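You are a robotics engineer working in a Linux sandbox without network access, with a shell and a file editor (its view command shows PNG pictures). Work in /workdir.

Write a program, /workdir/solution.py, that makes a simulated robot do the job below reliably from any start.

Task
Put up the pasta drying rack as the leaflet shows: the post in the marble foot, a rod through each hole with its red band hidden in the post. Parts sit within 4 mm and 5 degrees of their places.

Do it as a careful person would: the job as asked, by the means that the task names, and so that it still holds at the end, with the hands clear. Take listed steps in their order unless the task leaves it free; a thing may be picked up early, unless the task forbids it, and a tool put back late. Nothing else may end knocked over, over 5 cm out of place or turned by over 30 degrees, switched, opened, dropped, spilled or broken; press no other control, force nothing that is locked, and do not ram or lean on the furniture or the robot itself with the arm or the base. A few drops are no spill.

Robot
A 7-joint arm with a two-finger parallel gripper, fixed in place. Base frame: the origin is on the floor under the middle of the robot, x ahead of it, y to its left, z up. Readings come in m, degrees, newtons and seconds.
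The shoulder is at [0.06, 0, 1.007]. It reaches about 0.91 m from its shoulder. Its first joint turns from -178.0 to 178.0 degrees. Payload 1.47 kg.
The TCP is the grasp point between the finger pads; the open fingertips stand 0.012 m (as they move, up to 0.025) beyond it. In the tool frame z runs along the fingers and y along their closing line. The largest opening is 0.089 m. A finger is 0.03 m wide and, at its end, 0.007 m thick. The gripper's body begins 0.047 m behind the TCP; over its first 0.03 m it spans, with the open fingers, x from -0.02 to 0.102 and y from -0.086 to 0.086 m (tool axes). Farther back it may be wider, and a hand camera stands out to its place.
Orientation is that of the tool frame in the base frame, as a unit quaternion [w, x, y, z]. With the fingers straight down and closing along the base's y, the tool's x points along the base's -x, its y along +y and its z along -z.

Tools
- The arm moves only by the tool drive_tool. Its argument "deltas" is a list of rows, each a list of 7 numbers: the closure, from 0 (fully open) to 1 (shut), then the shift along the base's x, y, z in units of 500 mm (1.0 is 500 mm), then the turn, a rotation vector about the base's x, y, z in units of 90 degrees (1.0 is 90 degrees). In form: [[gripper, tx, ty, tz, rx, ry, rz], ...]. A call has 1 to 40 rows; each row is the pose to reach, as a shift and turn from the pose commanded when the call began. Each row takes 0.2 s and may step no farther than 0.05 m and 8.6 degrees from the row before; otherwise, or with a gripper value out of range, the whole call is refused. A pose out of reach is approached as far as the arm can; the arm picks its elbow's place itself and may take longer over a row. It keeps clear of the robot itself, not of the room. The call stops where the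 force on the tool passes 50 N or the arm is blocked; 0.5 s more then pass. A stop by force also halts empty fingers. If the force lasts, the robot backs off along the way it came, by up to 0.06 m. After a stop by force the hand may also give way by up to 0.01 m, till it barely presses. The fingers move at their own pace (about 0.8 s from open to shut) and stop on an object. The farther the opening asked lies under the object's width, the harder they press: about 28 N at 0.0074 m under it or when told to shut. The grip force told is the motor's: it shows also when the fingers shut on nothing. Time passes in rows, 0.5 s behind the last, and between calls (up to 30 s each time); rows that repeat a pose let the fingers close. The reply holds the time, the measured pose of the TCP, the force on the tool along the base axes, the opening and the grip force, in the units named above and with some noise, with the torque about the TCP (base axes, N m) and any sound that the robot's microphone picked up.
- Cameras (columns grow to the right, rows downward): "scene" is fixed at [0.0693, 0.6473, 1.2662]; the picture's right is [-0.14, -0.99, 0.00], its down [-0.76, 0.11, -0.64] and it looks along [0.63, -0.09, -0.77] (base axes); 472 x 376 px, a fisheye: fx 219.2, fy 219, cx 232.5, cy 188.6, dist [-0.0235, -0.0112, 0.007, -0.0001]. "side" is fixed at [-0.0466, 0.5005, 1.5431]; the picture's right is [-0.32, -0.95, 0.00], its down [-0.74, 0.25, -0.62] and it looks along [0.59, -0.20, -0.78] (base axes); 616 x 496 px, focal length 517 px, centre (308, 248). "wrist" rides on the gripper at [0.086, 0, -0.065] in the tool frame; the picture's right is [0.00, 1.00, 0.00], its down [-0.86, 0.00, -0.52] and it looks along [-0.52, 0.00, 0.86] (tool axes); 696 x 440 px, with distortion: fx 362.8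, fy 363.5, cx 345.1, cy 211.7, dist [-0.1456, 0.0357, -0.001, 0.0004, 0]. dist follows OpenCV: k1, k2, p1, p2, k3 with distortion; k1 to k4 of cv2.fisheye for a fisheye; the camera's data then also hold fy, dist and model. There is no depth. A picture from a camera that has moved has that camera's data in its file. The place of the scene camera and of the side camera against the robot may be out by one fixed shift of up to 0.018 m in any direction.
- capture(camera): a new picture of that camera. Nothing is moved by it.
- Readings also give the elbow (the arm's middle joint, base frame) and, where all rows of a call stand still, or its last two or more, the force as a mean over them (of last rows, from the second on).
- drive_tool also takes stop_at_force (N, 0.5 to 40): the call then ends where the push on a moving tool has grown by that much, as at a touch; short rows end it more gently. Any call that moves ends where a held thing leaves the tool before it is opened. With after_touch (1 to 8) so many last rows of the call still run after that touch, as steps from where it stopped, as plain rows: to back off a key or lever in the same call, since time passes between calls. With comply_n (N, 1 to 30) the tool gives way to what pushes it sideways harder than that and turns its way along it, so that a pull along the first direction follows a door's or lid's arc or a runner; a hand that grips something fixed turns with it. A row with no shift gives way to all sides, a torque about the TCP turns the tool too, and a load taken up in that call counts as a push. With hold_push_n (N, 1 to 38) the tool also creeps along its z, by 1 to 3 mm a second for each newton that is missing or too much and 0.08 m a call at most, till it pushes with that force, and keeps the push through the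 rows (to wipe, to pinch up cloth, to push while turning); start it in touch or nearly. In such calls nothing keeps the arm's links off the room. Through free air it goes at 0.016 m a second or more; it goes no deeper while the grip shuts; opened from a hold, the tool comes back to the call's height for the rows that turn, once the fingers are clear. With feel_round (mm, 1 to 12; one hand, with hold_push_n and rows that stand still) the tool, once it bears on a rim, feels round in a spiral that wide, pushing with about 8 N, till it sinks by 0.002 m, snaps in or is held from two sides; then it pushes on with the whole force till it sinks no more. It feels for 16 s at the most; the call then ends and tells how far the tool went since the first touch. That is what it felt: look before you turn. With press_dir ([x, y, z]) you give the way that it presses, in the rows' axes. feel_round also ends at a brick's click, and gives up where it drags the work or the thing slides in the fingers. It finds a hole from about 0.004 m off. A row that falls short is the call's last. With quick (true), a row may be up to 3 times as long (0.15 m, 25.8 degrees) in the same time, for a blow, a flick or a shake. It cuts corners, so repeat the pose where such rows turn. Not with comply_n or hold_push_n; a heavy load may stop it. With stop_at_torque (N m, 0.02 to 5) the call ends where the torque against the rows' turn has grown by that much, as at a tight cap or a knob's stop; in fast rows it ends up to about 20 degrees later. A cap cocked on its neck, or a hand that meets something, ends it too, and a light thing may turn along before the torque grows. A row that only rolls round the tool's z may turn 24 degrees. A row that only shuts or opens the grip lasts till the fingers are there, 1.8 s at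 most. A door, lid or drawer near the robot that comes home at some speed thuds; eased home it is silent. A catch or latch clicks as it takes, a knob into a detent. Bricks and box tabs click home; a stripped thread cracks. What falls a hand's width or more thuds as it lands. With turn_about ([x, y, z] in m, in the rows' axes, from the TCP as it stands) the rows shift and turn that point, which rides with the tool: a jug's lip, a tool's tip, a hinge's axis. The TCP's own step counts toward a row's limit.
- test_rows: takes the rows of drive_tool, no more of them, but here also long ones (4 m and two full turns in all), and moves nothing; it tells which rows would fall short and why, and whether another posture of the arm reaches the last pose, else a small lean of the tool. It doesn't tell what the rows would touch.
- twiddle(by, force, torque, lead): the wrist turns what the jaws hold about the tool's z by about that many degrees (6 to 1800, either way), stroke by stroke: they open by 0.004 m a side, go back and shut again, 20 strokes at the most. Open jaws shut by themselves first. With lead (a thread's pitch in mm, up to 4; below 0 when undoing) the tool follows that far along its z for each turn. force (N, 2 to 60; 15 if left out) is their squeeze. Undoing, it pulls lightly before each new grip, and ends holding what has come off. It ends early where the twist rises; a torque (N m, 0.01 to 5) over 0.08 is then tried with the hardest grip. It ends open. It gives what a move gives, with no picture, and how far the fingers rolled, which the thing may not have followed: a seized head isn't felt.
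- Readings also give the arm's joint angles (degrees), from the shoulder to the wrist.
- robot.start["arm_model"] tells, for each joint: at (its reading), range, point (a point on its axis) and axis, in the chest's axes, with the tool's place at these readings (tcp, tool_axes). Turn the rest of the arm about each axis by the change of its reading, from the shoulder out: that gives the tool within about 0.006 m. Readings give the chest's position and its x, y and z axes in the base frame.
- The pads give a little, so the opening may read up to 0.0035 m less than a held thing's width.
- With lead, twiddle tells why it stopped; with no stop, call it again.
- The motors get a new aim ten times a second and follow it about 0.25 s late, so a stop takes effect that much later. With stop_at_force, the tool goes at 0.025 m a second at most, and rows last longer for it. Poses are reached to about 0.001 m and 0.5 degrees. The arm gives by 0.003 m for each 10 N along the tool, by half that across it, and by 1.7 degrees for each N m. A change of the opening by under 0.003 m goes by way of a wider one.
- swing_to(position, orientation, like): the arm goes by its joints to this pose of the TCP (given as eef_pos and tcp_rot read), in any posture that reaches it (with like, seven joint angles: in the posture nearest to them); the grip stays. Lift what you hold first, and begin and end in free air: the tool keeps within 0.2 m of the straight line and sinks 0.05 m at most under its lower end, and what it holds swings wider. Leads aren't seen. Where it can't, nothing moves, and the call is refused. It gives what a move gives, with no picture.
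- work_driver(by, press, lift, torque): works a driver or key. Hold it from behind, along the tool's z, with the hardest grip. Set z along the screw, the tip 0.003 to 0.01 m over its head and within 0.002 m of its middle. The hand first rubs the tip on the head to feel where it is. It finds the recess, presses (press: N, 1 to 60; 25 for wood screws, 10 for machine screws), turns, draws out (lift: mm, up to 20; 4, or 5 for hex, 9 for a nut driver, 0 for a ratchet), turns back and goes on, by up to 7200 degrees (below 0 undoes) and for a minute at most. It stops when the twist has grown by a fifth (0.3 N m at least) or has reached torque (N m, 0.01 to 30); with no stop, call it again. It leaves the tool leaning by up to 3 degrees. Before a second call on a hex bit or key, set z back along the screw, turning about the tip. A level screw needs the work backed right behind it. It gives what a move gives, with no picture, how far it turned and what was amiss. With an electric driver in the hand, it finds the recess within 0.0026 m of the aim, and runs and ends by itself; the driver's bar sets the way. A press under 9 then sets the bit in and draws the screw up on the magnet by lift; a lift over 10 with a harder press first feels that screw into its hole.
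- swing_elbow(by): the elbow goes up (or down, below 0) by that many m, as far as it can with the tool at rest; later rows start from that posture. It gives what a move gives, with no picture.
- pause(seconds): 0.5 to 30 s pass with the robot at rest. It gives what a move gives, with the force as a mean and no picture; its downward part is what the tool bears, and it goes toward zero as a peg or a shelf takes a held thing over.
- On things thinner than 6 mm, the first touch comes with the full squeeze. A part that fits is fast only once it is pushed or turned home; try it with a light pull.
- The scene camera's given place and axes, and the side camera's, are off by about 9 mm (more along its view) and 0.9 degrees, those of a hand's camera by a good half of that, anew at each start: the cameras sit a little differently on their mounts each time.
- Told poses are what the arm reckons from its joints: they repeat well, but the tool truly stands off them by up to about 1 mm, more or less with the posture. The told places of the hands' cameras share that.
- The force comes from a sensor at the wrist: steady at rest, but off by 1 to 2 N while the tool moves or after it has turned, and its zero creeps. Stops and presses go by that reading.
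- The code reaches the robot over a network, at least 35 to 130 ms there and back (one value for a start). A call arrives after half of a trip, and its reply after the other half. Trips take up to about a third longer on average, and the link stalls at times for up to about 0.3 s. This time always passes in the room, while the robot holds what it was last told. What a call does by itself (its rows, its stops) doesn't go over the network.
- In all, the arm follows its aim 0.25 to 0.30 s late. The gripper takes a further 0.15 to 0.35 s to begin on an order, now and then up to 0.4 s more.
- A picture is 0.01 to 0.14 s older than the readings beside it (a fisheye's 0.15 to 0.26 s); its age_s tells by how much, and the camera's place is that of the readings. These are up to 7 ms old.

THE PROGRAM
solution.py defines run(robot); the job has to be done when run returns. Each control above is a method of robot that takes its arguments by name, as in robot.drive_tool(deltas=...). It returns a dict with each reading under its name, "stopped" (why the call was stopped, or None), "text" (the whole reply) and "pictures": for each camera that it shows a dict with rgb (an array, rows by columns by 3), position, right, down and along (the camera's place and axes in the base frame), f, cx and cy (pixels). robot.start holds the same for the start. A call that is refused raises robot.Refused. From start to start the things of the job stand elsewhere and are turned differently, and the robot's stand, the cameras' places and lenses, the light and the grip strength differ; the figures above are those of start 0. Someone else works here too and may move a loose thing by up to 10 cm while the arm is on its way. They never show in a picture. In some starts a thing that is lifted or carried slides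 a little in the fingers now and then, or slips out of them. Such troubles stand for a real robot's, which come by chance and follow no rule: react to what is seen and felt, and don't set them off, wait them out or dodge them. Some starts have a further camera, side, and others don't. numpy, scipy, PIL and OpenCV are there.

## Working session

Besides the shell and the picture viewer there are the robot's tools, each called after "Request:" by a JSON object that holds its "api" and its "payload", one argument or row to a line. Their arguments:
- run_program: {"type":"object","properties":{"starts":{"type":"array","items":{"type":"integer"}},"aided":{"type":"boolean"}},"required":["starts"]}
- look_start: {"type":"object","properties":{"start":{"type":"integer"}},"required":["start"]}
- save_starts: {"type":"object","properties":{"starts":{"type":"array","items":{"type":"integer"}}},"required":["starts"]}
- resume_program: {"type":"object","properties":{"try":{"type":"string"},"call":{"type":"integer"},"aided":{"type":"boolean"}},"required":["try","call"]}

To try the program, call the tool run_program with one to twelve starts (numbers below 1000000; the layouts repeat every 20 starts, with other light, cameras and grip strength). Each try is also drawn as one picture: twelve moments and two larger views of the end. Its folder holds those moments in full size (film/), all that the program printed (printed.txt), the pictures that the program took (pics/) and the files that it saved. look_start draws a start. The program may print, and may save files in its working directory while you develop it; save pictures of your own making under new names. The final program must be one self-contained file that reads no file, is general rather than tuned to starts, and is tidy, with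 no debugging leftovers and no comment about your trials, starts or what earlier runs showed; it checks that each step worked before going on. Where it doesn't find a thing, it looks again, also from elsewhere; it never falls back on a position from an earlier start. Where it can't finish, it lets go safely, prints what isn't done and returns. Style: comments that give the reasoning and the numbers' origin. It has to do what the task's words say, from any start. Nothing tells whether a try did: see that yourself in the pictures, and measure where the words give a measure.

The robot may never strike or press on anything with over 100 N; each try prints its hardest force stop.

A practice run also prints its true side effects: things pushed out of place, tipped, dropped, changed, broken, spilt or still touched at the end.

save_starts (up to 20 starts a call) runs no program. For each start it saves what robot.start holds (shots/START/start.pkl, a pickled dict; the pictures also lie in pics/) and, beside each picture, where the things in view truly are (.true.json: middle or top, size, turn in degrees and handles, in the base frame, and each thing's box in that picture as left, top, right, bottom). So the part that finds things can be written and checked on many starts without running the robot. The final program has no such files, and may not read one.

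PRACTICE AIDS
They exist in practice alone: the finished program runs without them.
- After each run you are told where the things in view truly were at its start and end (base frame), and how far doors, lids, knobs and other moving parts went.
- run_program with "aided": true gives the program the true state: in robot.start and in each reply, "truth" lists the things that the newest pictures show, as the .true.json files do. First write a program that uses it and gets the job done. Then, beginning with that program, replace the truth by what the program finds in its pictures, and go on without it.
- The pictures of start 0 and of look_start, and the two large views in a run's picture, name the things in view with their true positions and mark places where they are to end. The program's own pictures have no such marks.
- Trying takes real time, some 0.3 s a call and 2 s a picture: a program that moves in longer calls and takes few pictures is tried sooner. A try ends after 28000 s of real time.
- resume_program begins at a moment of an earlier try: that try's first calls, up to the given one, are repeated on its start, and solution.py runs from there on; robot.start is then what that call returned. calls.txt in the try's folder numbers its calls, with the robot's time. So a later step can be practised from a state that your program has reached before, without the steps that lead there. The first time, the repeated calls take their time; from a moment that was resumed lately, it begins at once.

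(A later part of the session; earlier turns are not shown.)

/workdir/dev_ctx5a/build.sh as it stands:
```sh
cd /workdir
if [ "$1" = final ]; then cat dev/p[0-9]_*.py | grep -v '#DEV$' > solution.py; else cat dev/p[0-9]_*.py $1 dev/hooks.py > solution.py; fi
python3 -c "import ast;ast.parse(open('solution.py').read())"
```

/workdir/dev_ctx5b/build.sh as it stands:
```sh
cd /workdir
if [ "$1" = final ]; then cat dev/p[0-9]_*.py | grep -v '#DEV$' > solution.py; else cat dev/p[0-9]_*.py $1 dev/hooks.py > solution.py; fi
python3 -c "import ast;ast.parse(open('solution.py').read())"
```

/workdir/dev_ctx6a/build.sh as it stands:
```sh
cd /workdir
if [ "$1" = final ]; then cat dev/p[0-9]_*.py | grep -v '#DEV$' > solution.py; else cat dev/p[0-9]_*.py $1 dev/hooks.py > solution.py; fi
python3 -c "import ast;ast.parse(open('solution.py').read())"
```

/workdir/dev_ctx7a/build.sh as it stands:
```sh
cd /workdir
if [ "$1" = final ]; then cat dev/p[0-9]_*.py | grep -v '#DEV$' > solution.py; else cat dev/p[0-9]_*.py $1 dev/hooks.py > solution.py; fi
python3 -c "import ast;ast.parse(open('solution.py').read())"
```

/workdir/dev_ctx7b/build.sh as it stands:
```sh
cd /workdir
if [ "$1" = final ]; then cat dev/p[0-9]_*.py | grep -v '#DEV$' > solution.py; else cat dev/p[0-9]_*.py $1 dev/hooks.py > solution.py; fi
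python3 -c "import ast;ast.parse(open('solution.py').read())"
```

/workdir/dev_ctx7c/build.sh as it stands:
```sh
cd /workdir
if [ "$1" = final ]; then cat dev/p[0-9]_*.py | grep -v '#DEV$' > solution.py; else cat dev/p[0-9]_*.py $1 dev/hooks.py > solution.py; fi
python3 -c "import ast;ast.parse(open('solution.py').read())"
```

```bash
cd /workdir; sh dev/build.sh final; wc -l solution.py; grep -n -i "fault\|trace\|DEV\|open(\|pickle\|truth" solution.py; sed -n 1,480p solution.py
```

```text
1855 solution.py
794:        self.dice = np.random.default_rng(0)
936:                    for strain, _ in self.postures(poses, balls)), default=np.inf)
1824:        raise Setback("the last look found a fault")
1828:        faults = [] if self.standing else ["the post isn't in the foot"]
1831:                faults.append(f"hole {k + 1} has no rod")
1833:                faults.append(f"rod {k + 1} is {1000 * abs(self.offset(k)):.0f} mm off its middle")
1834:        return faults
"""Put up the pasta drying rack: the post into the marble foot, then a rod through each hole.

The holes leave less than a millimetre round a rod, so all is measured with the hand's camera,
by fitting the parts' outlines to the edges in its pictures. The program

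1. finds the foot, the post, the rods and the leaflet, and calibrates the camera on them,
2. takes the post and feels its tenon into the socket,
3. threads the rods from the lowest hole up, and centres each till its band is hidden,
4. looks the whole rack over, and mends what is amiss.

Each step is checked by sight or by feel. One that fails raises a Setback; the program then
frees the hand, takes stock afresh and goes on with what is left to do.

Lengths are in m, angles in degrees and forces in N, unless said otherwise.
"""
from collections import namedtuple
from contextlib import suppress
from functools import partial
from itertools import product, starmap

import cv2
import numpy as np
from scipy import ndimage
from scipy.spatial.transform import Rotation

# ---------------------------------------------------------------- the kit
# Sizes of the table and the parts; the fine ones are measured on close pictures of them.
TABLE_Z = 0.740
FOOT_R, FOOT_TOP = 0.085, TABLE_Z + 0.032
MOUTH = (0.0082, 0.0152)        # half sides of the socket
TENON = (0.008, 0.015)          # half sides of the post's tenon
TENON_LEN = 0.024
POST_R, POST_LEN = 0.018, 0.258  # the round part, from the tenon's shoulder up
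HOLE_MOUTH = (0.0069, 0.0077)   # half width and half height of a hole's bevelled mouth
HOLES = range(8)
HOLE_Z = 0.105 + 0.019 * np.array(HOLES)    # over the shoulder
HOLE_TURN = 22.5 * np.array(HOLES) - 90     # from the tenon's short side
ROD_R, ROD_HALF, BAND_HALF = 0.006, 0.130, 0.016    # radius, half length, half the red band
BEVEL = 0.002                   # on the rods' ends, the post's top and the foot's rim
REST_Z = TABLE_Z + 0.018        # axis of a rod on its rest
REST_PITCH, REST_BARS = 0.045, (-0.08, 0.08)    # from rod to rod; where a rod is borne
LEAFLET = (0.193, 0.420, 0.265)  # depth, width and height, as it stands

X, Y, Z = np.eye(3)

FULL_GAP = 0.089                # the gripper's largest opening
PADS = 0.018 * Z                # where the fingers hold a part's axis, in the tool frame


# ---------------------------------------------------------------- geometry
def unit(v):
    return v / np.maximum(np.linalg.norm(v, axis=-1, keepdims=True), 1e-12)


def turn(degrees):
    """Rotation matrix of a rotation vector in degrees."""
    return Rotation.from_rotvec(degrees, degrees=True).as_matrix()


def turn_between(a, b):
    """Rotation vector (degrees, outer axes) that takes the axes a to b."""
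    return Rotation.from_matrix(b @ a.T).as_rotvec(degrees=True)


def level(azimuth):
    return turn(Z * azimuth)[:, 0]


def azimuth_of(v):
    return float(np.degrees(np.arctan2(v[1], v[0])))


class Pose:
    """A frame: origin p and axes R (as columns). a * b chains, a(x) maps points."""

    def __init__(self, p=(0, 0, 0), R=np.eye(3)):
        self.p, self.R = np.array(p, float), np.array(R, float)

    def __mul__(self, other):
        return Pose(self(other.p), self.R @ other.R)

    def __call__(self, points):
        return np.asarray(points) @ self.R.T + self.p

    def inv(self):
        return Pose(-self.p @ self.R, self.R.T)

    def shifted(self, by):
        return Pose(self.p + by, self.R)

    def nudged(self, step):
        """Moved in its own axes by three shifts (m) and three turns (rad)."""
        return self * Pose(step[:3], turn(np.degrees(step[3:])))

    def offset(self, other):
        """The step by which nudged() reaches the other pose."""
        d = self.inv() * other
        return np.r_[d.p, Rotation.from_matrix(d.R).as_rotvec()]


def lying(point, azimuth):
    """Frame of a lying rod or post: z along it, x up."""
    along = level(azimuth)
    return Pose(point, np.column_stack([Z, np.cross(along, Z), along]))


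def hand_axes(heading, tilt):
    """Fingers down, then leaning by tilt toward the heading; the camera is behind."""
    return turn(Z * heading) @ turn(Y * (180 - tilt))


def way_through(poses, length, angle):
    """The straight way through the poses, in steps of at most that length and angle."""
    way = list(poses[:1])
    for a, b in zip(poses, poses[1:]):
        shift, spin = b.p - a.p, turn_between(a.R, b.R)
        count = int(max(np.linalg.norm(shift) / length, np.linalg.norm(spin) / angle)) + 1
        way += [Pose(a.p + f * shift, turn(f * spin) @ a.R)
                for f in np.linspace(0, 1, count + 1)[1:]]
    return way


def to_segment(points, a, b):
    """Distances of points from the segment a-b."""
    d = b - a
    share = np.sum((points - a) * d, -1, keepdims=True) / np.sum(d * d, -1, keepdims=True)
    return np.linalg.norm(points - a - np.clip(share, 0, 1) * d, axis=-1)


# ---------------------------------------------------------------- pictures
# An edge is sought in the channel that falls across it, going outward.
RED, GREEN, WOOD = range(3)


def tip_depth(gap):
    """How far the fingertips stand beyond the TCP: an arc from shut to open."""
    return 0.0245 - 0.013 * (gap / FULL_GAP) ** 2


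def finger_blocks(gap):
    """Corners (tool frame) of three blocks round one finger: tip, shank and knuckle."""
    y, z = gap / 2, tip_depth(gap)
    return [np.array([(x, y + dy, z - dz) for x in (-0.015, 0.015) for dy in ys for dz in zs])
            for ys, zs in (((0, 0.008), (0, 0.045)), ((0, 0.013), (0.013, 0.045)),
                           ((0.002, 0.021), (0.036, 0.055)))]


def sample(image, pixels):
    """Values of an image at a 2-D array of pixels; 0 outside it."""
    return cv2.remap(np.float32(image), np.float32(pixels), None, cv2.INTER_LINEAR)


class View:
    """A picture of the hand's camera, taken with the arm at rest."""

    def __init__(self, picture, stance, gap, mount):
        self.stance, self.gap, self.mount = stance, gap, mount
        # What calibrating leaves unexplained, such as the rounding of the readings.
        self.jitter = Unknown(np.r_[[0.00025] * 3, np.radians([0.06] * 3)])
        self.focal = np.array([picture["f"], picture.get("fy", picture["f"])])
        self.centre = np.array([picture["cx"], picture["cy"]])
        self.dist = np.r_[picture.get("dist", []), np.zeros(5)][:5]
        self.rgb = cv2.GaussianBlur(np.float32(picture["rgb"]), (0, 0), 0.7)
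        # Logarithms make edges alike in any light; the 4 quiets the grain in the dark.
        red, green, blue = np.moveaxis(np.log(self.rgb + 4), -1, 0)
        self.channels = np.dstack([red, green, 2 * (red - blue)])

    @property
    def camera(self):
        return self.stance.tool * self.mount.pose.nudged(self.jitter.off)

    def pixels(self, q):
        """Pixels of points in the camera's frame; far outside for those not ahead."""
        k1, k2, p1, p2, k3 = self.dist
        depth = np.maximum(q[..., 2], 0.4 * np.hypot(q[..., 0], q[..., 1]) + 1e-6)
        x, y = q[..., 0] / depth, q[..., 1] / depth
        r2 = x * x + y * y
        k = 1 + r2 * (k1 + r2 * (k2 + r2 * k3))
        bent = np.stack([x * k + 2 * p1 * x * y + p2 * (r2 + 2 * x * x),
                         y * k + 2 * p2 * x * y + p1 * (r2 + 2 * y * y)], -1)
        return bent * self.focal + self.centre

    def project(self, points):
        return self.pixels(self.camera.inv()(points))

    def clear(self):
        """Mask of the pixels that the fingers don't cover."""
        mask = np.ones(self.rgb.shape[:2], np.float32)
        for side in (-1, 1):
            for block in finger_blocks(self.gap):
                corners = self.project(self.stance.tool(block * [1, side, 1]))
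                cv2.fillConvexPoly(mask, cv2.convexHull(np.int32(corners)), 0)
        return mask


# ---------------------------------------------------------------- outlines
# An outline is a table of the edge points that show from an eye, in the part's own
# frame. Columns: the point, the edge's direction, the outward direction, the channel.
def edge_rows(points, along, outward, channel):
    rows = np.empty((len(points), 10))
    rows[:, :3], rows[:, 3:6], rows[:, 6:9], rows[:, 9] = points, along, outward, channel
    return rows


def spokes(degrees):
    a = np.radians(degrees)
    return np.column_stack([np.cos(a), np.sin(a), 0 * a])


def flanks(eye, radius, heights):
    """The two lines along which the eye grazes a wooden cylinder round z."""
    half = np.degrees(np.arccos(min(1, radius / np.hypot(*eye[:2]))))
    return np.vstack([edge_rows(radius * n + np.outer(heights, Z), Z, n, WOOD)
                      for n in spokes(azimuth_of(eye) + np.array([-half, half]))])


def ring(eye, radius, height, outward, channel):
    """The middle of the half circle round z that faces the eye."""
    n = spokes(azimuth_of(eye) + np.linspace(-40, 40, 7))
    return edge_rows(radius * n + height * Z, np.cross(Z, n), outward * Z, channel)


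def end_outline(eye, radius, height):
    """Which rim bounds a bevelled end depends on how steeply the eye looks along it."""
    out = np.sign(height)
    steep = (eye[2] - height) * out / np.hypot(*eye[:2])
    if abs(steep) < 1:
        radius -= BEVEL
    else:
        height -= out * BEVEL
    return ring(-np.sign(steep) * eye, radius, height, out, WOOD)


def rod_outline(eye):
    """Flanks, band and ends. Blur makes a bright end show 0.4 mm farther out than it is."""
    bare = np.linspace(BAND_HALF + 0.005, ROD_HALF - 0.006, 12)
    return np.vstack([flanks(eye, ROD_R, np.r_[-bare, bare]),
                      *(ring(eye, ROD_R, s * BAND_HALF, -s, GREEN) for s in (-1, 1)),
                      *(end_outline(eye, ROD_R, s * (ROD_HALF + 0.0004)) for s in (-1, 1))])


def rim_outline(eye, near=None):
    """The foot's far rim, which stands sharply against the table. near adds the other
    half, at that height on the foot's side."""
    n = spokes(np.arange(0, 360, 6))
    rows = edge_rows(FOOT_R * n - BEVEL * Z, np.cross(Z, n), n, GREEN)
    far = n @ eye < FOOT_R - 0.005
    if near is None:
        return rows[far]
    rows[~far, 2] = near
    return rows


def foot_outline(eye):
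    rows = [rim_outline(eye)]
    for out, along, a, b in ((X, Y, *MOUTH), (Y, X, *MOUTH[::-1])):
        line = np.outer(np.linspace(-0.8, 0.8, int(b / 0.001)) * b, along)
        rows += [edge_rows(s * a * out + line, along, -s * out, GREEN) for s in (-1, 1)]
    return np.vstack(rows)


def hole_outline(eye, k):
    """Rim of hole k on the side that faces the eye, where it isn't seen too flat."""
    axis = level(HOLE_TURN[k])
    axis = axis * np.sign(axis @ eye)
    spoke = spokes(np.arange(0, 360, 20))[:, :2] * HOLE_MOUTH
    across = spoke @ [np.cross(Z, axis), Z]
    points = across + HOLE_Z[k] * Z + np.outer(np.sqrt(POST_R ** 2 - spoke[:, 0] ** 2), axis)
    normal = unit(points * [1, 1, 0])
    along = unit(np.cross(normal, across))
    rows = edge_rows(points, along, np.cross(normal, along), WOOD)
    return rows[np.sum(normal * unit(eye - points), 1) > 0.4]


def tenon_outline(eye):
    """Edges of the tenon's lower half between a face that shows and one that doesn't."""
    sides = [(X, TENON[0]), (Y, TENON[1]), (-X, TENON[0]), (-Y, TENON[1])]
    rows = [np.zeros((0, 10))]
    for (n, a), (m, b) in zip(sides, sides[1:] + sides[:1]):
        if (eye @ n > a) != (eye @ m > b):
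            line = np.outer(np.linspace(-0.9, -0.55, 4) * TENON_LEN, Z)
            rows.append(edge_rows(a * n + b * m + line, Z, n + m, WOOD))
        if (eye @ n > a) != (eye[2] < -TENON_LEN):
            line = np.outer(np.linspace(-0.85, 0.85, int(b / 0.0015)) * b, m)
            rows.append(edge_rows(a * n - TENON_LEN * Z + line, m, n - Z, WOOD))
    return np.vstack(rows)


# The fifth hole shows from one side only, so the other seven serve as marks.
MARK_HOLES = [0, 1, 2, 3, 5, 6, 7]


def shaft_outline(eye):
    """The post without its tenon, as it stands in the foot."""
    rows = flanks(eye, POST_R, np.linspace(0.006, POST_LEN - 0.006, 50))
    for z, angle in zip(HOLE_Z, HOLE_TURN):     # a hole notches the flank
        aside = rows[:, :3] @ level(angle + 90)
        rows = rows[np.hypot(aside, rows[:, 2] - z) > 0.009]
    return np.vstack([rows, end_outline(eye, POST_R, POST_LEN),
                      *(hole_outline(eye, k) for k in MARK_HOLES)])


def post_outline(eye):
    return np.vstack([shaft_outline(eye), tenon_outline(eye)])


# ---------------------------------------------------------------- fitting
# A shape: its outline, and the cylinder round z (from, to, radius) that it fills.
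Shape = namedtuple("Shape", "outline low high radius")
ROD = Shape(rod_outline, -ROD_HALF, ROD_HALF, ROD_R)
POST = Shape(post_outline, -TENON_LEN, POST_LEN, POST_R)
FOOT = Shape(foot_outline, TABLE_Z - FOOT_TOP, 0, FOOT_R)
SHAFT = POST._replace(outline=shaft_outline, low=0)
RIM = FOOT._replace(outline=rim_outline)
BAR = Shape(None, -REST_PITCH / 2, REST_PITCH / 2, 0.009)   # one rod's share of a rest's bar


class Unknown:
    """Numbers to be fitted: off from what was expected, by about slack at most."""

    def __init__(self, slack):
        self.slack, self.off = np.array(slack), np.zeros(len(slack))

    def correct(self, step):
        self.off = self.off + step


class Part(Unknown):
    """A part and where it is believed to be."""

    def __init__(self, shape, pose, slack=(0.01,) * 6):
        self.shape = shape
        self.expect(pose, slack)

    def expect(self, pose, slack):
        """slack: how far the pose may be off, along (mm) and about (degrees) its axes."""
        super().__init__(np.r_[np.array(slack[:3]) / 1000, np.radians(slack[3:])])
        self.pose = self.prior = pose
        self.seen = self.agree = 0
        return self

    def correct(self, step):
        super().correct(step)
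        self.pose = self.prior.nudged(self.off)

    @property
    def share(self):
        """Of the outline in view, the share that has an edge where the pose puts it.
        A handful of points proves nothing, so they count as 20 at least. A right fit gives
        about 0.9 against the table and 0.7 against other wood, a wrong one mostly under 0.5."""
        return self.agree / max(self.seen, 20)

    def distance(self, points):
        """How far points are outside the part."""
        x, y, z = np.moveaxis(self.pose.inv()(points), -1, 0)
        aside = np.hypot(x, y) - self.shape.radius
        beyond = np.maximum(self.shape.low - z, z - self.shape.high)
        return np.where(np.minimum(aside, beyond) > 0, np.hypot(aside, beyond),
                        np.maximum(aside, beyond))

    def hides(self, eye, points):
        """Which points this rod or post covers, or nearly so, as seen from the eye."""
        eye, points = self.pose.inv()(eye), self.pose.inv()(points)
        sight = points - eye
        share = -(sight[:, :2] @ eye[:2]) / np.sum(sight[:, :2] ** 2, 1)
        nearest = eye + np.clip(share, 0, 1)[:, None] * sight
        return to_segment(nearest, self.shape.low * Z,
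                          self.shape.high * Z) < self.shape.radius + 0.002


def match_edges(view, clear, part, reach, others):
    """Seek each outline point's edge within reach pixels. Gives the number of points
    in view, the distances to the edges found, and those distances' derivatives by the
    part's pose and by the camera's."""
    to_camera = view.camera.inv() * part.pose
    rows = part.shape.outline(to_camera.inv().p)
    q = to_camera(rows[:, :3])
    at = view.pixels(q)
    slope = np.stack([view.pixels(q + 1e-5 * e) - at for e in np.eye(3)], -1) / 1e-5
    along, outward = (np.einsum("nij,nj->ni", slope, rows[:, c:c + 3] @ to_camera.R.T)
                      for c in (3, 6))
    normal = unit(along)[:, ::-1] * [1, -1]
    normal *= np.sign(np.sum(normal * outward, 1))[:, None]
    steps = np.arange(-reach - 2.5, reach + 2.6, 0.5)
    line = at[:, None] + steps[:, None] * normal[:, None]
    free = ndimage.minimum_filter1d(sample(clear, line), 7, axis=1) > 0.99
    in_view = free[:, len(steps) // 2].copy()
    for other in others:
        if other is not part:
            in_view &= ~other.hides(view.camera.p, part.pose(rows[:, :3]))
    index = np.arange(len(rows))
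    falls = -np.gradient(sample(view.channels, line), 0.5, axis=1)
    # Wood is yellower than marble and walls, and brighter than all else.
    falls[..., WOOD] = np.maximum(falls[..., WOOD], falls[..., RED])
    fall = falls[index, :, np.int32(rows[:, 9])] * free
    # The nearer of two like edges wins. The channel picks the edge; the change of
    # plain colour, which is linear in how much of a pixel is covered, places it.
    score = fall * np.exp(-0.5 * (steps / reach) ** 2) * (np.abs(steps) <= reach)
    peak = np.clip(score.argmax(1), 4, len(steps) - 5)
    change = np.linalg.norm(np.gradient(sample(view.rgb, line), axis=1), axis=2)
    window = peak[:, None] + np.arange(-4, 5)
    weight = change[index[:, None], window]
    weight = np.maximum(weight - 0.5 * weight.max(1, keepdims=True), 0) + 1e-9
    distance = np.sum(weight * steps[window], 1) / weight.sum(1)
    found = in_view & (fall[index, peak] > 0.05)    # 5 % a pixel stands out of the grain
    by_q = np.einsum("ni,nij->nj", normal, slope)
    by_point = by_q @ to_camera.R
    by_part = np.hstack([by_point, np.cross(rows[:, :3], by_point)])
    by_camera = -np.hstack([by_q, np.cross(q, by_q)])
    return in_view.sum(), distance[found], by_part[found], by_camera[found]


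def fit(views, parts, reach, others=(), calibrate=False):
    """Move the parts till their outlines lie on the pictures' edges: Gauss-Newton with a
    shrinking search. others may hide them. To calibrate, the camera's mount and the
    joints' zeros are fitted too."""
    unknowns = list(parts)
    if calibrate:
        unknowns += [views[0].mount, views[0].stance.zeros, *(view.jitter for view in views)]
    stiffness = np.concatenate([u.slack ** -2.0 for u in unknowns])
    columns = dict(zip(unknowns, np.split(np.arange(len(stiffness)),
                                          np.cumsum([len(u.slack) for u in unknowns]))))
    clear = [view.clear() for view in views]
    for span in np.round(2 * np.r_[reach, np.geomspace(reach, 2, 6), 2, 2]) / 2:
        normal = np.diag(stiffness)
        pull = -stiffness * np.concatenate([u.off for u in unknowns])
        for part in parts:
            part.seen = part.agree = 0
            for view, mask in zip(views, clear):
                seen, miss, by_part, by_camera = match_edges(view, mask, part, span, others)
                terms = {part: by_part}
                if calibrate:
                    terms[view.mount] = terms[view.jitter] = by_camera
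                    terms[view.stance.zeros] = by_camera @ view.stance.twists(view.camera).T
                at = np.concatenate([columns[u] for u in terms])
                slopes = np.hstack(list(terms.values()))
                weighted = slopes.T / (1 + (miss / (0.5 * span)) ** 2) ** 2
                normal[np.ix_(at, at)] += weighted @ slopes
                pull[at] += weighted @ miss
                part.seen += seen
                part.agree += np.sum(np.abs(miss) < 1.2)
        steps = np.linalg.solve(normal, pull)
        for u in unknowns:
            u.correct(steps[columns[u]])


def nearness(views, clear, part, others):
    """A rough mark for a guess: points with an edge near count for it, others against."""
    matches = [match_edges(view, mask, part, 8, others) for view, mask in zip(views, clear)]
    return sum(np.sum(1 / (1 + (miss / 4) ** 2)) - 0.4 * seen for seen, miss, _, _ in matches)


def refit(views, part, guesses, slack, others=()):
    """Fit a part from its believed pose and from the likeliest guesses; keep the best.
    A fit that stays near the believed pose has a head start, so that one stray edge
    doesn't carry it off, and what a view can't tell stays as it was."""
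    others = [other for other in others if other is not part]
    clear = [view.clear() for view in views]
    rivals = sorted((Part(part.shape, pose, slack) for pose in guesses),
                    key=lambda rival: -nearness(views, clear, rival, others))[:6]
    rivals.insert(0, Part(part.shape, part.pose, slack))
    fit(views, rivals, 10, others)
    fit(views, [part.expect(part.pose, slack)], 4, others)
    best = max(part, *rivals,
               key=lambda p: 2 * p.agree - p.seen + 5 * (p is part) + 4 * (p is rivals[0]))
    part.pose, part.seen, part.agree = best.pose, best.seen, best.agree


# ---------------------------------------------------------------- finding
class Plan:
    """A view redrawn from above, as if all in it lay at one height."""

    def __init__(self, view, height, cell):
        camera = view.camera
        ahead = camera.R[:, 2] / -camera.R[2, 2]
        span = np.arange(-0.6, 0.6, cell)
        self.view, self.cell = view, cell
        self.points = (camera.p + (camera.p[2] - height) * ahead
                       + span[:, None, None] * X + span[None, :, None] * Y)
        pixels = view.project(self.points)
```

```bash
cd /workdir; sed -n 480,1040p solution.py
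```

```text
        pixels = view.project(self.points)
        self.valid = sample(view.clear(), pixels) > 0.99
        red, green, wood = np.moveaxis(sample(view.channels, pixels), -1, 0)
        # The least yellow third of a picture is grey (table, walls, marble), so its
        # tint is the camera's cast.
        grey = self.valid & (wood <= np.percentile(wood[self.valid], 35))
        self.bright, self.red, self.wood = (
            np.where(self.valid, c - np.median(c[grey]), 0) for c in (green, red - green, wood))

    def beside(self, image, by):
        """The image as it reads at a shift (m) from each cell."""
        return np.roll(image, -np.int32(np.round(by[:2] / self.cell)), (0, 1))

    def read(self, image, points):
        return sample(image, ((points - self.points[0, 0]) / self.cell)[..., 1::-1])

    def hides(self, eye, points):
        """Which points at the plan's height have wood in front of them."""
        return self.read(ndimage.maximum_filter(self.wood, 3), points[None])[0] > 0.55

    def best(self, score):
        return self.points[np.unravel_index(np.argmax(score), score.shape)]


def grid(along, a, across, b):
    """The 2-D array of shifts a[i] * along + b[j] * across."""
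    return np.reshape(a, (-1, 1, 1)) * along + np.reshape(b, (1, -1, 1)) * across


def find_foot(view):
    """The foot is the grey disc that is brighter than what lies round it. Its shape is
    FOOT where the empty socket shows, else RIM."""
    plan = Plan(view, FOOT_TOP, 0.003)
    grey = np.float32(plan.wood < 0.45)
    # Where wood is in the way, a wider blur fills in from round about.
    light, weight = (cv2.GaussianBlur(c, (0, 0), 1.5) + 0.05 * cv2.GaussianBlur(c, (0, 0), 5)
                     for c in (grey * plan.bright, grey))
    pale = light / (weight + 1e-3)
    steps = [plan.beside(pale, 0.074 * n) - plan.beside(pale, 0.104 * n)
             for n in spokes(np.arange(0, 360, 15))]
    score = np.sort(steps, 0)[3:12].mean(0)
    for _ in range(3):
        centre = plan.best(score)
        # Rods may hide the far rim. The light decides which edge of the near side shows.
        rims = [Part(FOOT._replace(outline=partial(rim_outline, near=near)), Pose(centre),
                     (20, 20, 6, 0.01, 0.01, 0.01)) for near in (None, -BEVEL, FOOT.low)]
        fit([view], rims, 12, [plan])
        rim = max(rims, key=lambda rim: 2 * rim.agree - rim.seen)
        if rim.share > 0.7 and abs(rim.pose.p[2] - FOOT_TOP) < 0.025:
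            return find_socket(view, rim) or Part(RIM, rim.pose)
        score[np.linalg.norm(plan.points - centre, axis=-1) < 0.05] = -1
    return None


def find_socket(view, rim):
    """The foot, turned so that its socket covers the darkest patch in its middle."""
    inside = grid(X, np.linspace(-1, 1, 9) * MOUTH[0], Y, np.linspace(-1, 1, 17) * MOUTH[1])
    turned = [rim.pose * Pose(R=turn(Z * a)) for a in range(0, 180, 3)]
    darkest = min(turned, key=lambda pose: sample(view.rgb, view.project(pose(inside))).sum())
    foot = Part(FOOT, darkest, (5, 5, 5, 0.01, 0.01, 10))
    fit([view], [foot], 4)
    return foot if foot.seen > 50 and foot.share > 0.8 else None


def find_leaflet(views, foot, outward):
    """The frame at the middle of the leaflet's lower edge, x toward its back. That edge is
    a step from dark to bright beyond the foot, as long as the leaflet is wide."""
    ranges, sides = np.arange(0.09, 0.33, 0.003), np.linspace(-1, 1, 121) * LEAFLET[1]
    found = [(0.03, None)]
    for view in views:
        plan = Plan(view, TABLE_Z, 0.003)
        paper = np.where(plan.valid & (plan.wood < 0.55), plan.bright, np.nan)
        for heading in outward + np.arange(-60, 61, 2):
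            lines = foot.pose.p + grid(level(heading), ranges, level(heading + 90), sides)
            # Bare table counts against a place; what is hidden counts neither way.
            rise = np.nan_to_num(np.gradient(plan.read(paper, lines), axis=0) - 0.1)
            score = ndimage.uniform_filter1d(rise, 61, axis=1, mode="constant")
            x, y, _ = lines[np.unravel_index(score.argmax(), score.shape)]
            found.append((score.max(), Pose([x, y, TABLE_Z], turn(Z * heading))))
    return max(found, key=lambda f: f[0])[1]


def lookalikes(view, rod):
    """Poses, higher or aslant, in which the rod shows along the same line of the view.
    Left out are those in the table, and those seen nearly end on, which fit anything."""
    eye = view.camera.p
    sight = unit(rod.pose.p - eye)
    across = unit(np.cross(sight, rod.pose.R[:, 2]))
    poses = [Pose(eye + sight * (z - eye[2]) / sight[2], turn(across * slant) @ rod.pose.R)
             for z in np.arange(TABLE_Z + ROD_R, FOOT_TOP + POST_LEN, 0.012)
             for slant in range(-56, 57, 7)]
    return [pose for pose in poses if abs(pose.R[:, 2] @ sight) < 0.85
            and pose.p[2] - ROD_HALF * abs(pose.R[2, 2]) > TABLE_Z - 0.01]


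def find_rods(view, rack):
    """Loose rods: a red patch with a strip of wood running through it. The strip has to be
    yellower or brighter than both its sides, as the floor is of wood too. They lie level
    till there is a rack; from then on one may have fallen on anything."""
    plan = Plan(view, REST_Z, 0.002)
    count, _, stats, centres = cv2.connectedComponentsWithStats(np.uint8(plan.red > 0.65))
    colours = np.dstack([plan.wood, plan.bright])
    along, across = (spokes(np.arange(180) + angle)[:, None] for angle in (0, 90))
    rods = []
    for n in range(1, count):
        if not 25 < stats[n, cv2.CC_STAT_AREA] < 400:     # a band on a rest covers 96 cells
            continue
        centre = plan.points[0, 0] + plan.cell * np.r_[centres[n][::-1], 0]
        lines = centre + along * np.linspace(-0.125, 0.125, 80)[:, None]
        strip, *sides = (plan.read(colours, lines + by * across) for by in (0, -0.014, 0.014))
        cover = np.clip((strip - np.maximum(*sides)).max(2), 0, 0.3) * (strip[..., 0] > 0.45)
        heading = ndimage.gaussian_filter1d(cover.mean(1), 1.5, mode="wrap").argmax()
        rod = Part(ROD, lying(centre, heading))
        guesses = lookalikes(view, rod) if rack else []
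        refit([view], rod, guesses, (6, 10, 10, 5, 2, 0.01), rack)
        if rod.seen > 40 and rod.share > 0.65:
            rods.append(rod)
    return rods


def find_post(view):
    """The lying post: on the table or, had it fallen, across the rods or the foot."""
    heights = TABLE_Z + POST_R + np.array([0, 0.015, 0.03])
    return next(filter(None, (find_post_at(view, height) for height in heights)), None)


def find_post_at(view, height):
    """A wooden strip of the post's width and length, with little wood on both sides.
    The dark holes then tell which end is its top, and how it is rolled."""
    plan = Plan(view, height, 0.003)
    # What is out of sight may be wood or not.
    wood = np.float32(np.where(plan.valid, (plan.wood > 0.55) & (plan.red < 0.45), 0.5))
    span = plan.cell * np.arange(-50, 51)
    found = []
    for heading in range(0, 180, 2):
        along, across = (np.abs(grid(X, span, Y, span) @ level(heading + a)) for a in (0, 90))
        strip = (along < 0.141) & (across < 0.016)
        verge = (along < 0.150) & (across < 0.028) & ((across > 0.020) | (along > 0.143))
        score = cv2.filter2D(wood, -1, strip / strip.sum() - 0.5 * verge / verge.sum())
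        found.append((score.max(), heading, plan.best(score)))
    score, heading, centre = max(found, key=lambda f: f[0])
    if score < 0.65:
        return None
    rim = POST_R * spokes(HOLE_TURN[MARK_HOLES])
    guesses = []
    for way in (heading, heading + 180):
        for shift in np.arange(-0.012, 0.013, 0.003) - (POST_LEN - TENON_LEN) / 2:
            for roll in range(-90, 90, 6):
                pose = lying(centre, way) * Pose(shift * Z, turn(Z * roll))
                facing = rim @ unit(pose.inv()(view.camera.p) * [1, 1, 0]) / POST_R
                marks = (rim * np.sign(facing)[:, None])[:, None] + np.multiply.outer(
                    np.column_stack([HOLE_Z[MARK_HOLES], [0.08] * 7]), Z)
                hole, plain = sample(view.channels[..., RED], view.project(pose(marks))).T
                guesses.append((np.clip(plain - hole, 0, 1) @ facing ** 2, pose))
    posts = [Part(POST, pose, (4, 10, 10, 5, 2, 10))
             for _, pose in sorted(guesses, key=lambda g: -g[0])[:8]]
    fit([view], posts, 6)
    post = max(posts, key=lambda p: p.share)
    # The holes form a helix, so a fit that is a hole or two off still agrees to 3/4.
    return post if post.seen > 80 and post.share > 0.8 else None


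# ---------------------------------------------------------------- the arm
class Setback(Exception):
    """A step didn't work out; the job takes stock and tries again."""


class OutOfReach(Setback):
    """The arm found no way to a pose, and hasn't met anything."""


class Chain:
    """The arm's kinematics, for many postures (rows of joint angles) at once."""

    def __init__(self, start):
        model = start["arm_model"]
        chest = Pose(start["chest position"], np.transpose(start["chest axes"]))
        self.at = np.array(model["at"])
        self.low, self.high = np.transpose(model["range"])
        self.points, self.axes = chest(model["point"]), unit(model["axis"] @ chest.R.T)
        self.tool = chest * Pose(
            model["tcp"], Rotation.from_matrix(np.transpose(model["tool_axes"])).as_matrix())
        self.shoulder = self.points[0]

    def place(self, q):
        """The tool's positions and axes, and each joint's point and axis."""
        R, p = np.tile(np.eye(3), (len(q), 1, 1)), np.zeros((len(q), 3))
        points, axes = np.empty((2, len(q), 7, 3))
        for j, (point, axis) in enumerate(zip(self.points, self.axes)):
            points[:, j], axes[:, j] = p + R @ point, R @ axis
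            R = R @ turn(np.outer(q[:, j] - self.at[j], axis))
            p = points[:, j] - R @ point
        return p + R @ self.tool.p, R @ self.tool.R, points, axes

    @staticmethod
    def slopes(p, points, axes):
        """How the tool shifts and turns with each joint; a radian counts as 0.3 m."""
        return np.concatenate([np.cross(axes, p[:, None] - points), 0.3 * axes], 2)

    def solve(self, pose, q, rounds):
        """Postures near q that reach the pose (damped least squares), and which do."""
        for _ in range(rounds):
            p, R, points, axes = self.place(q)
            spin = Rotation.from_matrix(pose.R @ R.transpose(0, 2, 1)).as_rotvec()
            miss = np.hstack([pose.p - p, 0.3 * spin])
            J = self.slopes(p, points, axes)
            step = J @ np.linalg.solve(J.transpose(0, 2, 1) @ J + 1e-4 * np.eye(6),
                                       miss[..., None])
            step = np.degrees(step[..., 0])
            step /= np.maximum(1, np.abs(step).max(1, keepdims=True) / 25)
            q = np.clip(q + step, self.low, self.high)
        return q, np.linalg.norm(miss, axis=1) < 1e-3


class Stance(namedtuple("Stance", "told points axes zeros")):
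    """The arm at one moment: the tool's pose as told, and each joint's point and axis.
    zeros.off is how far the joints truly stand from their readings (rad)."""

    def twists(self, frame):
        """How a frame on the tool shifts and turns, in its own axes, with each joint."""
        axes = self.axes @ frame.R
        return np.hstack([np.cross(frame.inv()(self.points), axes), axes])

    @property
    def error(self):
        """Takes a told pose of the tool to the true one."""
        return Pose().nudged(self.zeros.off @ self.twists(Pose()))

    @property
    def tool(self):
        return self.error * self.told


def hand_balls(gap):
    """Balls (x, y, z, radius; tool frame) that fill the hand: measured on pictures of it."""
    y, z = gap / 2, tip_depth(gap)
    half = [(x, y + 0.0035, z - dz, 0.0045) for x in (-0.011, 0, 0.011) for dz in (0.0045, 0.013)]
    half += [(x, y + 0.006, z - 0.026, 0.008) for x in (-0.009, 0.009)]
    half += [(0, y + 0.010, z - 0.046, 0.016), (0, y + 0.030, z - 0.066, 0.020),
             (0, 0.028, -0.068, 0.028), (0, 0.018, -0.105, 0.037), (0, 0.012, -0.140, 0.042)]
    middle = [(0, 0, -0.068, 0.026), (-0.042, 0, -0.102, 0.026), (0.091, 0, -0.079, 0.023),
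              (0.060, 0, -0.105, 0.015), (0, 0, -0.185, 0.052), (0, 0, -0.245, 0.058)]
    return np.vstack([half, np.multiply(half, [1, -1, 1, 1]), middle])


def load_balls(shape, held):
    """Balls along a rod or the post in the fingers."""
    _, low, high, radius = shape
    axis = held(np.outer(np.linspace(low + radius / 2, high - radius / 2, 26), Z))
    return np.column_stack([axis, [radius] * len(axis)])


def laden_balls(shape, held):
    return np.vstack([hand_balls(2 * shape.radius), load_balls(shape, held)])


def about_pads(angle):
    """A turn round the fingers' closing line, in the tool frame."""
    return Pose(PADS, turn(Y * angle)) * Pose(-PADS)


def longer_end(held):
    """The end of a held rod that is farther from the pads, in the tool frame."""
    return held(-np.sign(held.inv()(PADS)[2]) * ROD_HALF * Z)


def sagging_balls(held, askew):
    """Balls that fill the space into which a rod swings if the grip slackens: its longer
    end sinks round the pads, mostly by under 45 degrees. One that is askew may hang
    straight down, and have slid by 0.03 m."""
    end = longer_end(held)
    most, shares = (90, (0.4, 0.6, 0.8, 1, 1.2)) if askew else (45, (0.5, 0.75, 1))
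    return np.array([[*about_pads(-np.sign(end[0]) * angle)(PADS + share * (end - PADS)), ROD_R]
                     for angle in range(15, most + 1, 15) for share in shares])


class Room:
    """What the arm has to keep off: the table, the parts and the leaflet."""

    def __init__(self, parts=(), leaflet=None):
        self.parts, self.leaflet = parts, leaflet
        self.floor = TABLE_Z + 0.22     # till the table has been seen, keep well over it

    def gaps(self, points):
        """How far the points are from each thing, which makes the first axis."""
        gaps = [points[..., 2] - self.floor] + [part.distance(points) for part in self.parts]
        if self.leaflet:
            # Its face leans back by 28 degrees. Behind its depth there may be a wall.
            depth, width, height = LEAFLET
            back, aside, up = np.moveaxis(self.leaflet.inv()(points), -1, 0)
            beside = np.minimum(np.abs(aside) - width / 2 - 0.02, depth - back)
            gaps.append(np.max([0.47 * up - 0.88 * back, up - height, beside], 0))
        return np.array(gaps)

    def without(self, part):
        return Room([other for other in self.parts if other is not part], self.leaflet)

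    def along(self, poses, balls):
        """The room round the balls, the table aside, at each step of a way through poses."""
        centres = np.array([pose(balls[:, :3]) for pose in way_through(poses, 0.005, 2)])
        centres[..., 2] = np.maximum(centres[..., 2], TABLE_Z)
        return (self.gaps(centres)[1:] - balls[:, 3]).min((0, 2), initial=1)

    def for_hand(self, poses, gap):
        """How near the hand comes to any of the things on such a way."""
        return self.along(poses, hand_balls(gap)).min()


class Arm:
    """The robot: its readings, straight moves, checked swings and pictures."""

    def __init__(self, robot, room):
        self.robot, self.room = robot, room
        self.chain = Chain(robot.start)
        self.dice = np.random.default_rng(0)
        self.whim = 0                   # how far chance sways the choice among options
        self.load = self.held = None    # the part in the fingers, and its pose in the tool
        self.askew = False              # whether it has left that pose for an unknown one
        # The first joint's zero only turns the whole room, the last one's the mount.
        self.zeros = Unknown(np.radians([0.01, 0.2, 0.2, 0.2, 0.2, 0.2, 0.01]))
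        self.read(robot.start)
        self.order = self.stance.told   # the pose last commanded
        self.opening = FULL_GAP         # and the opening
        told = robot.start["pictures"]["wrist"]
        axes = np.column_stack([told[k] for k in ("right", "down", "along")])
        camera = Pose(told["position"], Rotation.from_matrix(axes).as_matrix())
        self.mount = Part(None, self.pose.inv() * camera, (5, 5, 8, 0.8, 0.8, 0.8))

    @property
    def pose(self):
        return self.stance.tool

    @property
    def aim(self):
        return self.stance.error * self.order

    @property
    def closure(self):
        return float(np.clip(1 - self.opening / FULL_GAP, 0, 1))

    def read(self, reply):
        """Take in a reply; says whether the call was stopped."""
        w, x, y, z = reply["tcp_rot"]
        told = Pose(reply["eef_pos"], Rotation.from_quat([x, y, z, w]).as_matrix())
        self.joints, self.gap = np.array(reply["joint angles"]), reply["finger_gap"]
        _, _, points, axes = self.chain.place(self.joints[None])
        self.stance = Stance(told, points[0], axes[0], self.zeros)
        if reply["stopped"]:
            self.order = told
        if self.load:
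            self.load.pose = self.pose * self.held
            if self.gap < self.load.shape.radius:
                self.load = None
                raise Setback("the part has left the fingers")
        return bool(reply["stopped"])

    def bearing(self, point):
        return azimuth_of(point - self.chain.shoulder)

    def rest(self):
        self.read(self.robot.pause(seconds=0.5))

    def look(self):
        self.rest()     # the arm settles for half a second, and a picture is a little old
        picture = self.robot.capture(camera="wrist")["pictures"]["wrist"]
        gap = max(self.gap, 2 * self.load.shape.radius if self.load else 0)
        return View(picture, self.stance, gap, self.mount)

    def grip(self, gap):
        if gap != self.opening:
            self.opening = gap
            self.read(self.robot.drive_tool(deltas=[[self.closure, 0, 0, 0, 0, 0, 0]] * 2))

    def slide(self, *poses, limit=None, step=0.02):
        """Go straight through the poses; says whether the tool got there without the
        push on it growing by limit. In motion the force reads up to 2 N off, and the foot
        slides at about 10 N, so limits at the rack lie between these."""
        way = way_through([self.order, *(self.stance.error.inv() * p for p in poses)], step, 5)
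        guard = {"stop_at_force": limit} if limit else {}
        for first in range(1, len(way), 40):
            rows = [[self.closure, *((pose.p - self.order.p) / 0.5).tolist(),
                     *(turn_between(self.order.R, pose.R) / 90).tolist()]
                    for pose in way[first:first + 40]]
            self.order = way[first + len(rows) - 1]
            if self.read(self.robot.drive_tool(deltas=rows, **guard)):
                return False
        return True

    def move(self, *poses, **how):
        """A straight move on which nothing is to be met."""
        if not self.slide(*poses, **how) or np.linalg.norm(self.pose.p - self.aim.p) > 0.006:
            raise Setback("a move fell short")

    def balls(self):
        """The hand as it is now, with its load."""
        return laden_balls(self.load.shape, self.held) if self.load else hand_balls(self.gap)

    def link_room(self, q, balls):
        """For each posture, the room round the arm's links: to things, and to the hand."""
        p, R, points, axes = self.chain.place(q)
        hand, radii = p[:, None] + balls[:, :3] @ R.transpose(0, 2, 1), balls[:, 3]
        elbow, wrist = points[:, 3:4], points[:, 5:6]
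        forearm = wrist - np.array([0, 0.09, 0.18, 0.27])[:, None] * axes[:, 4:5]
        links = np.concatenate([forearm, elbow], 1)
        # The links are about 0.065 m in radius, as is the column under the shoulder.
        top = self.chain.shoulder
        own = np.minimum(to_segment(hand, top - Z, top), to_segment(hand, top, elbow))
        own = np.minimum(own, to_segment(hand, forearm[:, 2:3], elbow))
        own = np.minimum((own - radii).min(1), to_segment(wrist[:, 0], top - Z, top) - 0.08)
        return np.minimum(self.room.gaps(links).min((0, 2)), own) - 0.065

    def clearances(self, q, wary):
        """A column for each posture: the room round the links, then between the hand and
        each thing. wary adds the same for a rod that sags."""
        p, R, _, _ = self.chain.place(q)
        rows = [self.link_room(q, self.balls())]
        for balls in [self.balls()] + ([sagging_balls(self.held, self.askew)] if wary else []):
            centres = p[:, None] + balls[:, :3] @ R.transpose(0, 2, 1)
            rows.append((self.room.gaps(centres) - balls[:, 3]).min(2))
        return np.vstack(rows)

    def postures(self, poses, balls):
        """Postures at the first pose from which the tool can go straight on through the
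        others, as (strain, joint angles), the easiest first."""
        chain = self.chain
        seeds = self.dice.uniform([-70, -40, -80, 60, -170, -60, -170],
                                  [70, 60, 80, 150, 170, 120, 170], (250, 7))
        seeds[:, 0] += self.bearing(poses[0].p)
        seeds[:150, 4] /= 3
        q, reached = chain.solve(poses[0], np.vstack([seeds, self.joints]), 30)
        q = first = q[reached]
        # Hand and load should stay 0.025 m off the leaflet, whose place is known to 0.005 m.
        paper = Room([], self.room.leaflet).along(poses, balls).min()
        if not len(q) or paper < -0.005:
            return []
        strain = np.zeros(len(q))
        for pose in way_through(poses, 0.04, 10):
            q, reached = chain.solve(pose, q, 6)
            spare = np.minimum(q - chain.low, chain.high - q)
            room = self.link_room(q, balls)
            p, _, points, axes = chain.place(q)
            agility = np.linalg.svd(chain.slopes(p, points, axes), compute_uv=False)[:, -1]
            # Wanted: joints 25 degrees off their ends, 0.05 m round the links, and no
            # singular posture near, as swings from there are refused. Further, an elbow
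            # that isn't swung out and a wrist that isn't turned over.
            wants = np.column_stack([spare / 25, room / 0.05, agility / 0.05])
            here = (3 * np.sum(np.maximum(1 - wants, 0) ** 2, 1) + axes[:, 3, 2] ** 2
                    + (q[:, 4] / 120) ** 2 + 2 * (q[:, 5] < 0))
            fine = reached & (room > 0.01) & (spare.min(1) > 4)
            strain = np.maximum(strain, np.where(fine, here, np.inf))
        strain += np.abs(first - self.joints).max(1) / 600 + 4 * max(1 - paper / 0.025, 0) ** 2
        return [(strain[n], first[n]) for n in np.argsort(strain) if strain[n] < np.inf]

    def least_cost(self, options, balls):
        """Cost plus strain of the best of travel()'s options; infinite if none will do."""
        return min((cost + strain for cost, poses in options.values()
                    for strain, _ in self.postures(poses, balls)), default=np.inf)

    def swings_clear(self, starts, ends, roomy):
        """Which of these swings by the joints pass only postures that are roomy(). Where
        the tool strays or sinks more than swing_to allows, the robot would choose a way of
        its own, so those are out too."""
        q = np.linspace(starts, ends, 40, axis=1).reshape(-1, 7)
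        p = self.chain.place(q)[0].reshape(-1, 40, 3)
        strays = to_segment(p, p[:, :1], p[:, -1:] + 1e-6).max(1) > 0.18
        sinks = p[:, :, 2].min(1) < np.minimum(p[:, 0, 2], p[:, -1, 2]) - 0.04
        return roomy(q).reshape(-1, 40).all(1) & ~strays & ~sinks

    def stopovers(self, goal, count=120):
        """Postures by which a detour may go: each joint some way to the goal, and the tool
        over the direct swing. It stays within 0.07 m of that, as the walls are unknown."""
        chain, dice = self.chain, self.dice
        share = np.clip(dice.uniform(-0.5, 1.5, (count, 1)), 0, 1)
        p = chain.place(self.joints + share * (goal - self.joints))[0]
        p += np.c_[dice.uniform(-0.07, 0.07, (count, 2)), 0.35 * dice.random(count) ** 2]
        shares = np.clip(share + dice.normal(0, 0.25, (count, 7)), 0, 1)
        q = self.joints + shares * (goal - self.joints) + dice.normal(0, 8, (count, 7))
        q, _ = chain.solve(Pose(p, chain.place(q)[1]), q, 10)
        return np.clip(q, chain.low + 8, chain.high - 8)

    def route(self, goal, margin, wary):
        """Postures to swing through, ending with the goal, that leave this margin (less
        near a tight end); None if no such way is found."""
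        ends = np.array([self.joints, goal])
        at_ends = self.clearances(ends, wary)[:, None]

        def roomy(q):
            away = np.abs(q[:, None] - ends).max(2)
            need = np.minimum((at_ends - 0.004 + 0.0004 * away).min(2), margin)
            return np.all(self.clearances(q, wary) > need, 0)

        def length(stops):
            return np.linalg.norm(np.diff([self.joints, *stops, goal], axis=0), axis=1).sum()

        if self.swings_clear(ends[:1], ends[1:], roomy)[0]:
            return [goal]
        stops = self.stopovers(goal)
        out, on = (self.swings_clear(stops, end, roomy) for end in ends)
        if np.any(out & on):
            return [min(stops[out & on], key=lambda stop: length([stop])), goal]
        pairs = np.array(sorted(product(stops[out], stops[on]), key=length)[:200])
        if len(pairs):
            pairs = pairs[self.swings_clear(pairs[:, 0], pairs[:, 1], roomy)]
        return [*pairs[0], goal] if len(pairs) else None

    def best_route(self, goal):
        """The route that leaves the most room."""
        demands = [(0.035, False), (0.018, False)]
        if self.load and self.load.shape is ROD:
            demands = [(0.03, True), (0.018, True), *([] if self.askew else demands)]
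        for demand in demands:
            way = self.route(goal, *demand)
            if way:
                return way
        return None

    def swing(self, goal):
        """The robot leaves the direct swing if that tips a load by over 20 degrees on the
        way. In pieces of 70 degrees it doesn't."""
        pieces = int(np.linalg.norm(goal - self.joints) / 70) + 1 if self.load else 1
        way = np.linspace(self.joints, goal, pieces + 1)[1:]
        for q, p, R, points, axes in zip(way, *self.chain.place(way)):
            order = Stance(None, points, axes, self.zeros).error.inv() * Pose(p, R)
            x, y, z, w = Rotation.from_matrix(order.R).as_quat().tolist()
            reply = self.robot.swing_to(position=order.p.tolist(), orientation=[w, x, y, z],
                                        like=q.tolist())
            self.order = order
            if self.read(reply):
                raise Setback("a swing was stopped")

    def travel(self, options):
        """options: for each name, a cost and the poses that are to follow one another.
        Swing to the first pose of the best and return its name; None if there is no way."""
        ranked, tried = [], []
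        for name, (cost, poses) in options.items():
            if cost < np.inf:
                cost += self.whim * self.dice.random()
                ranked += [(cost + strain, name, q)
                           for strain, q in self.postures(poses, self.balls())]
        for strain, name, goal in sorted(ranked, key=lambda entry: entry[0]):
            if len(tried) == 8:
                break
            if any(np.abs(goal - other).max() < 25 for other in tried):
                continue
            tried.append(goal)
            way = self.best_route(goal)
            if way is None:
                continue
            try:
                for q in way:
                    self.swing(q)
                return name
            except self.robot.Refused:
                continue
        return None


# ---------------------------------------------------------------- taking stock
DROOP = 2.0     # degrees that a rod hangs in its hole, by the play, when it sticks out
```

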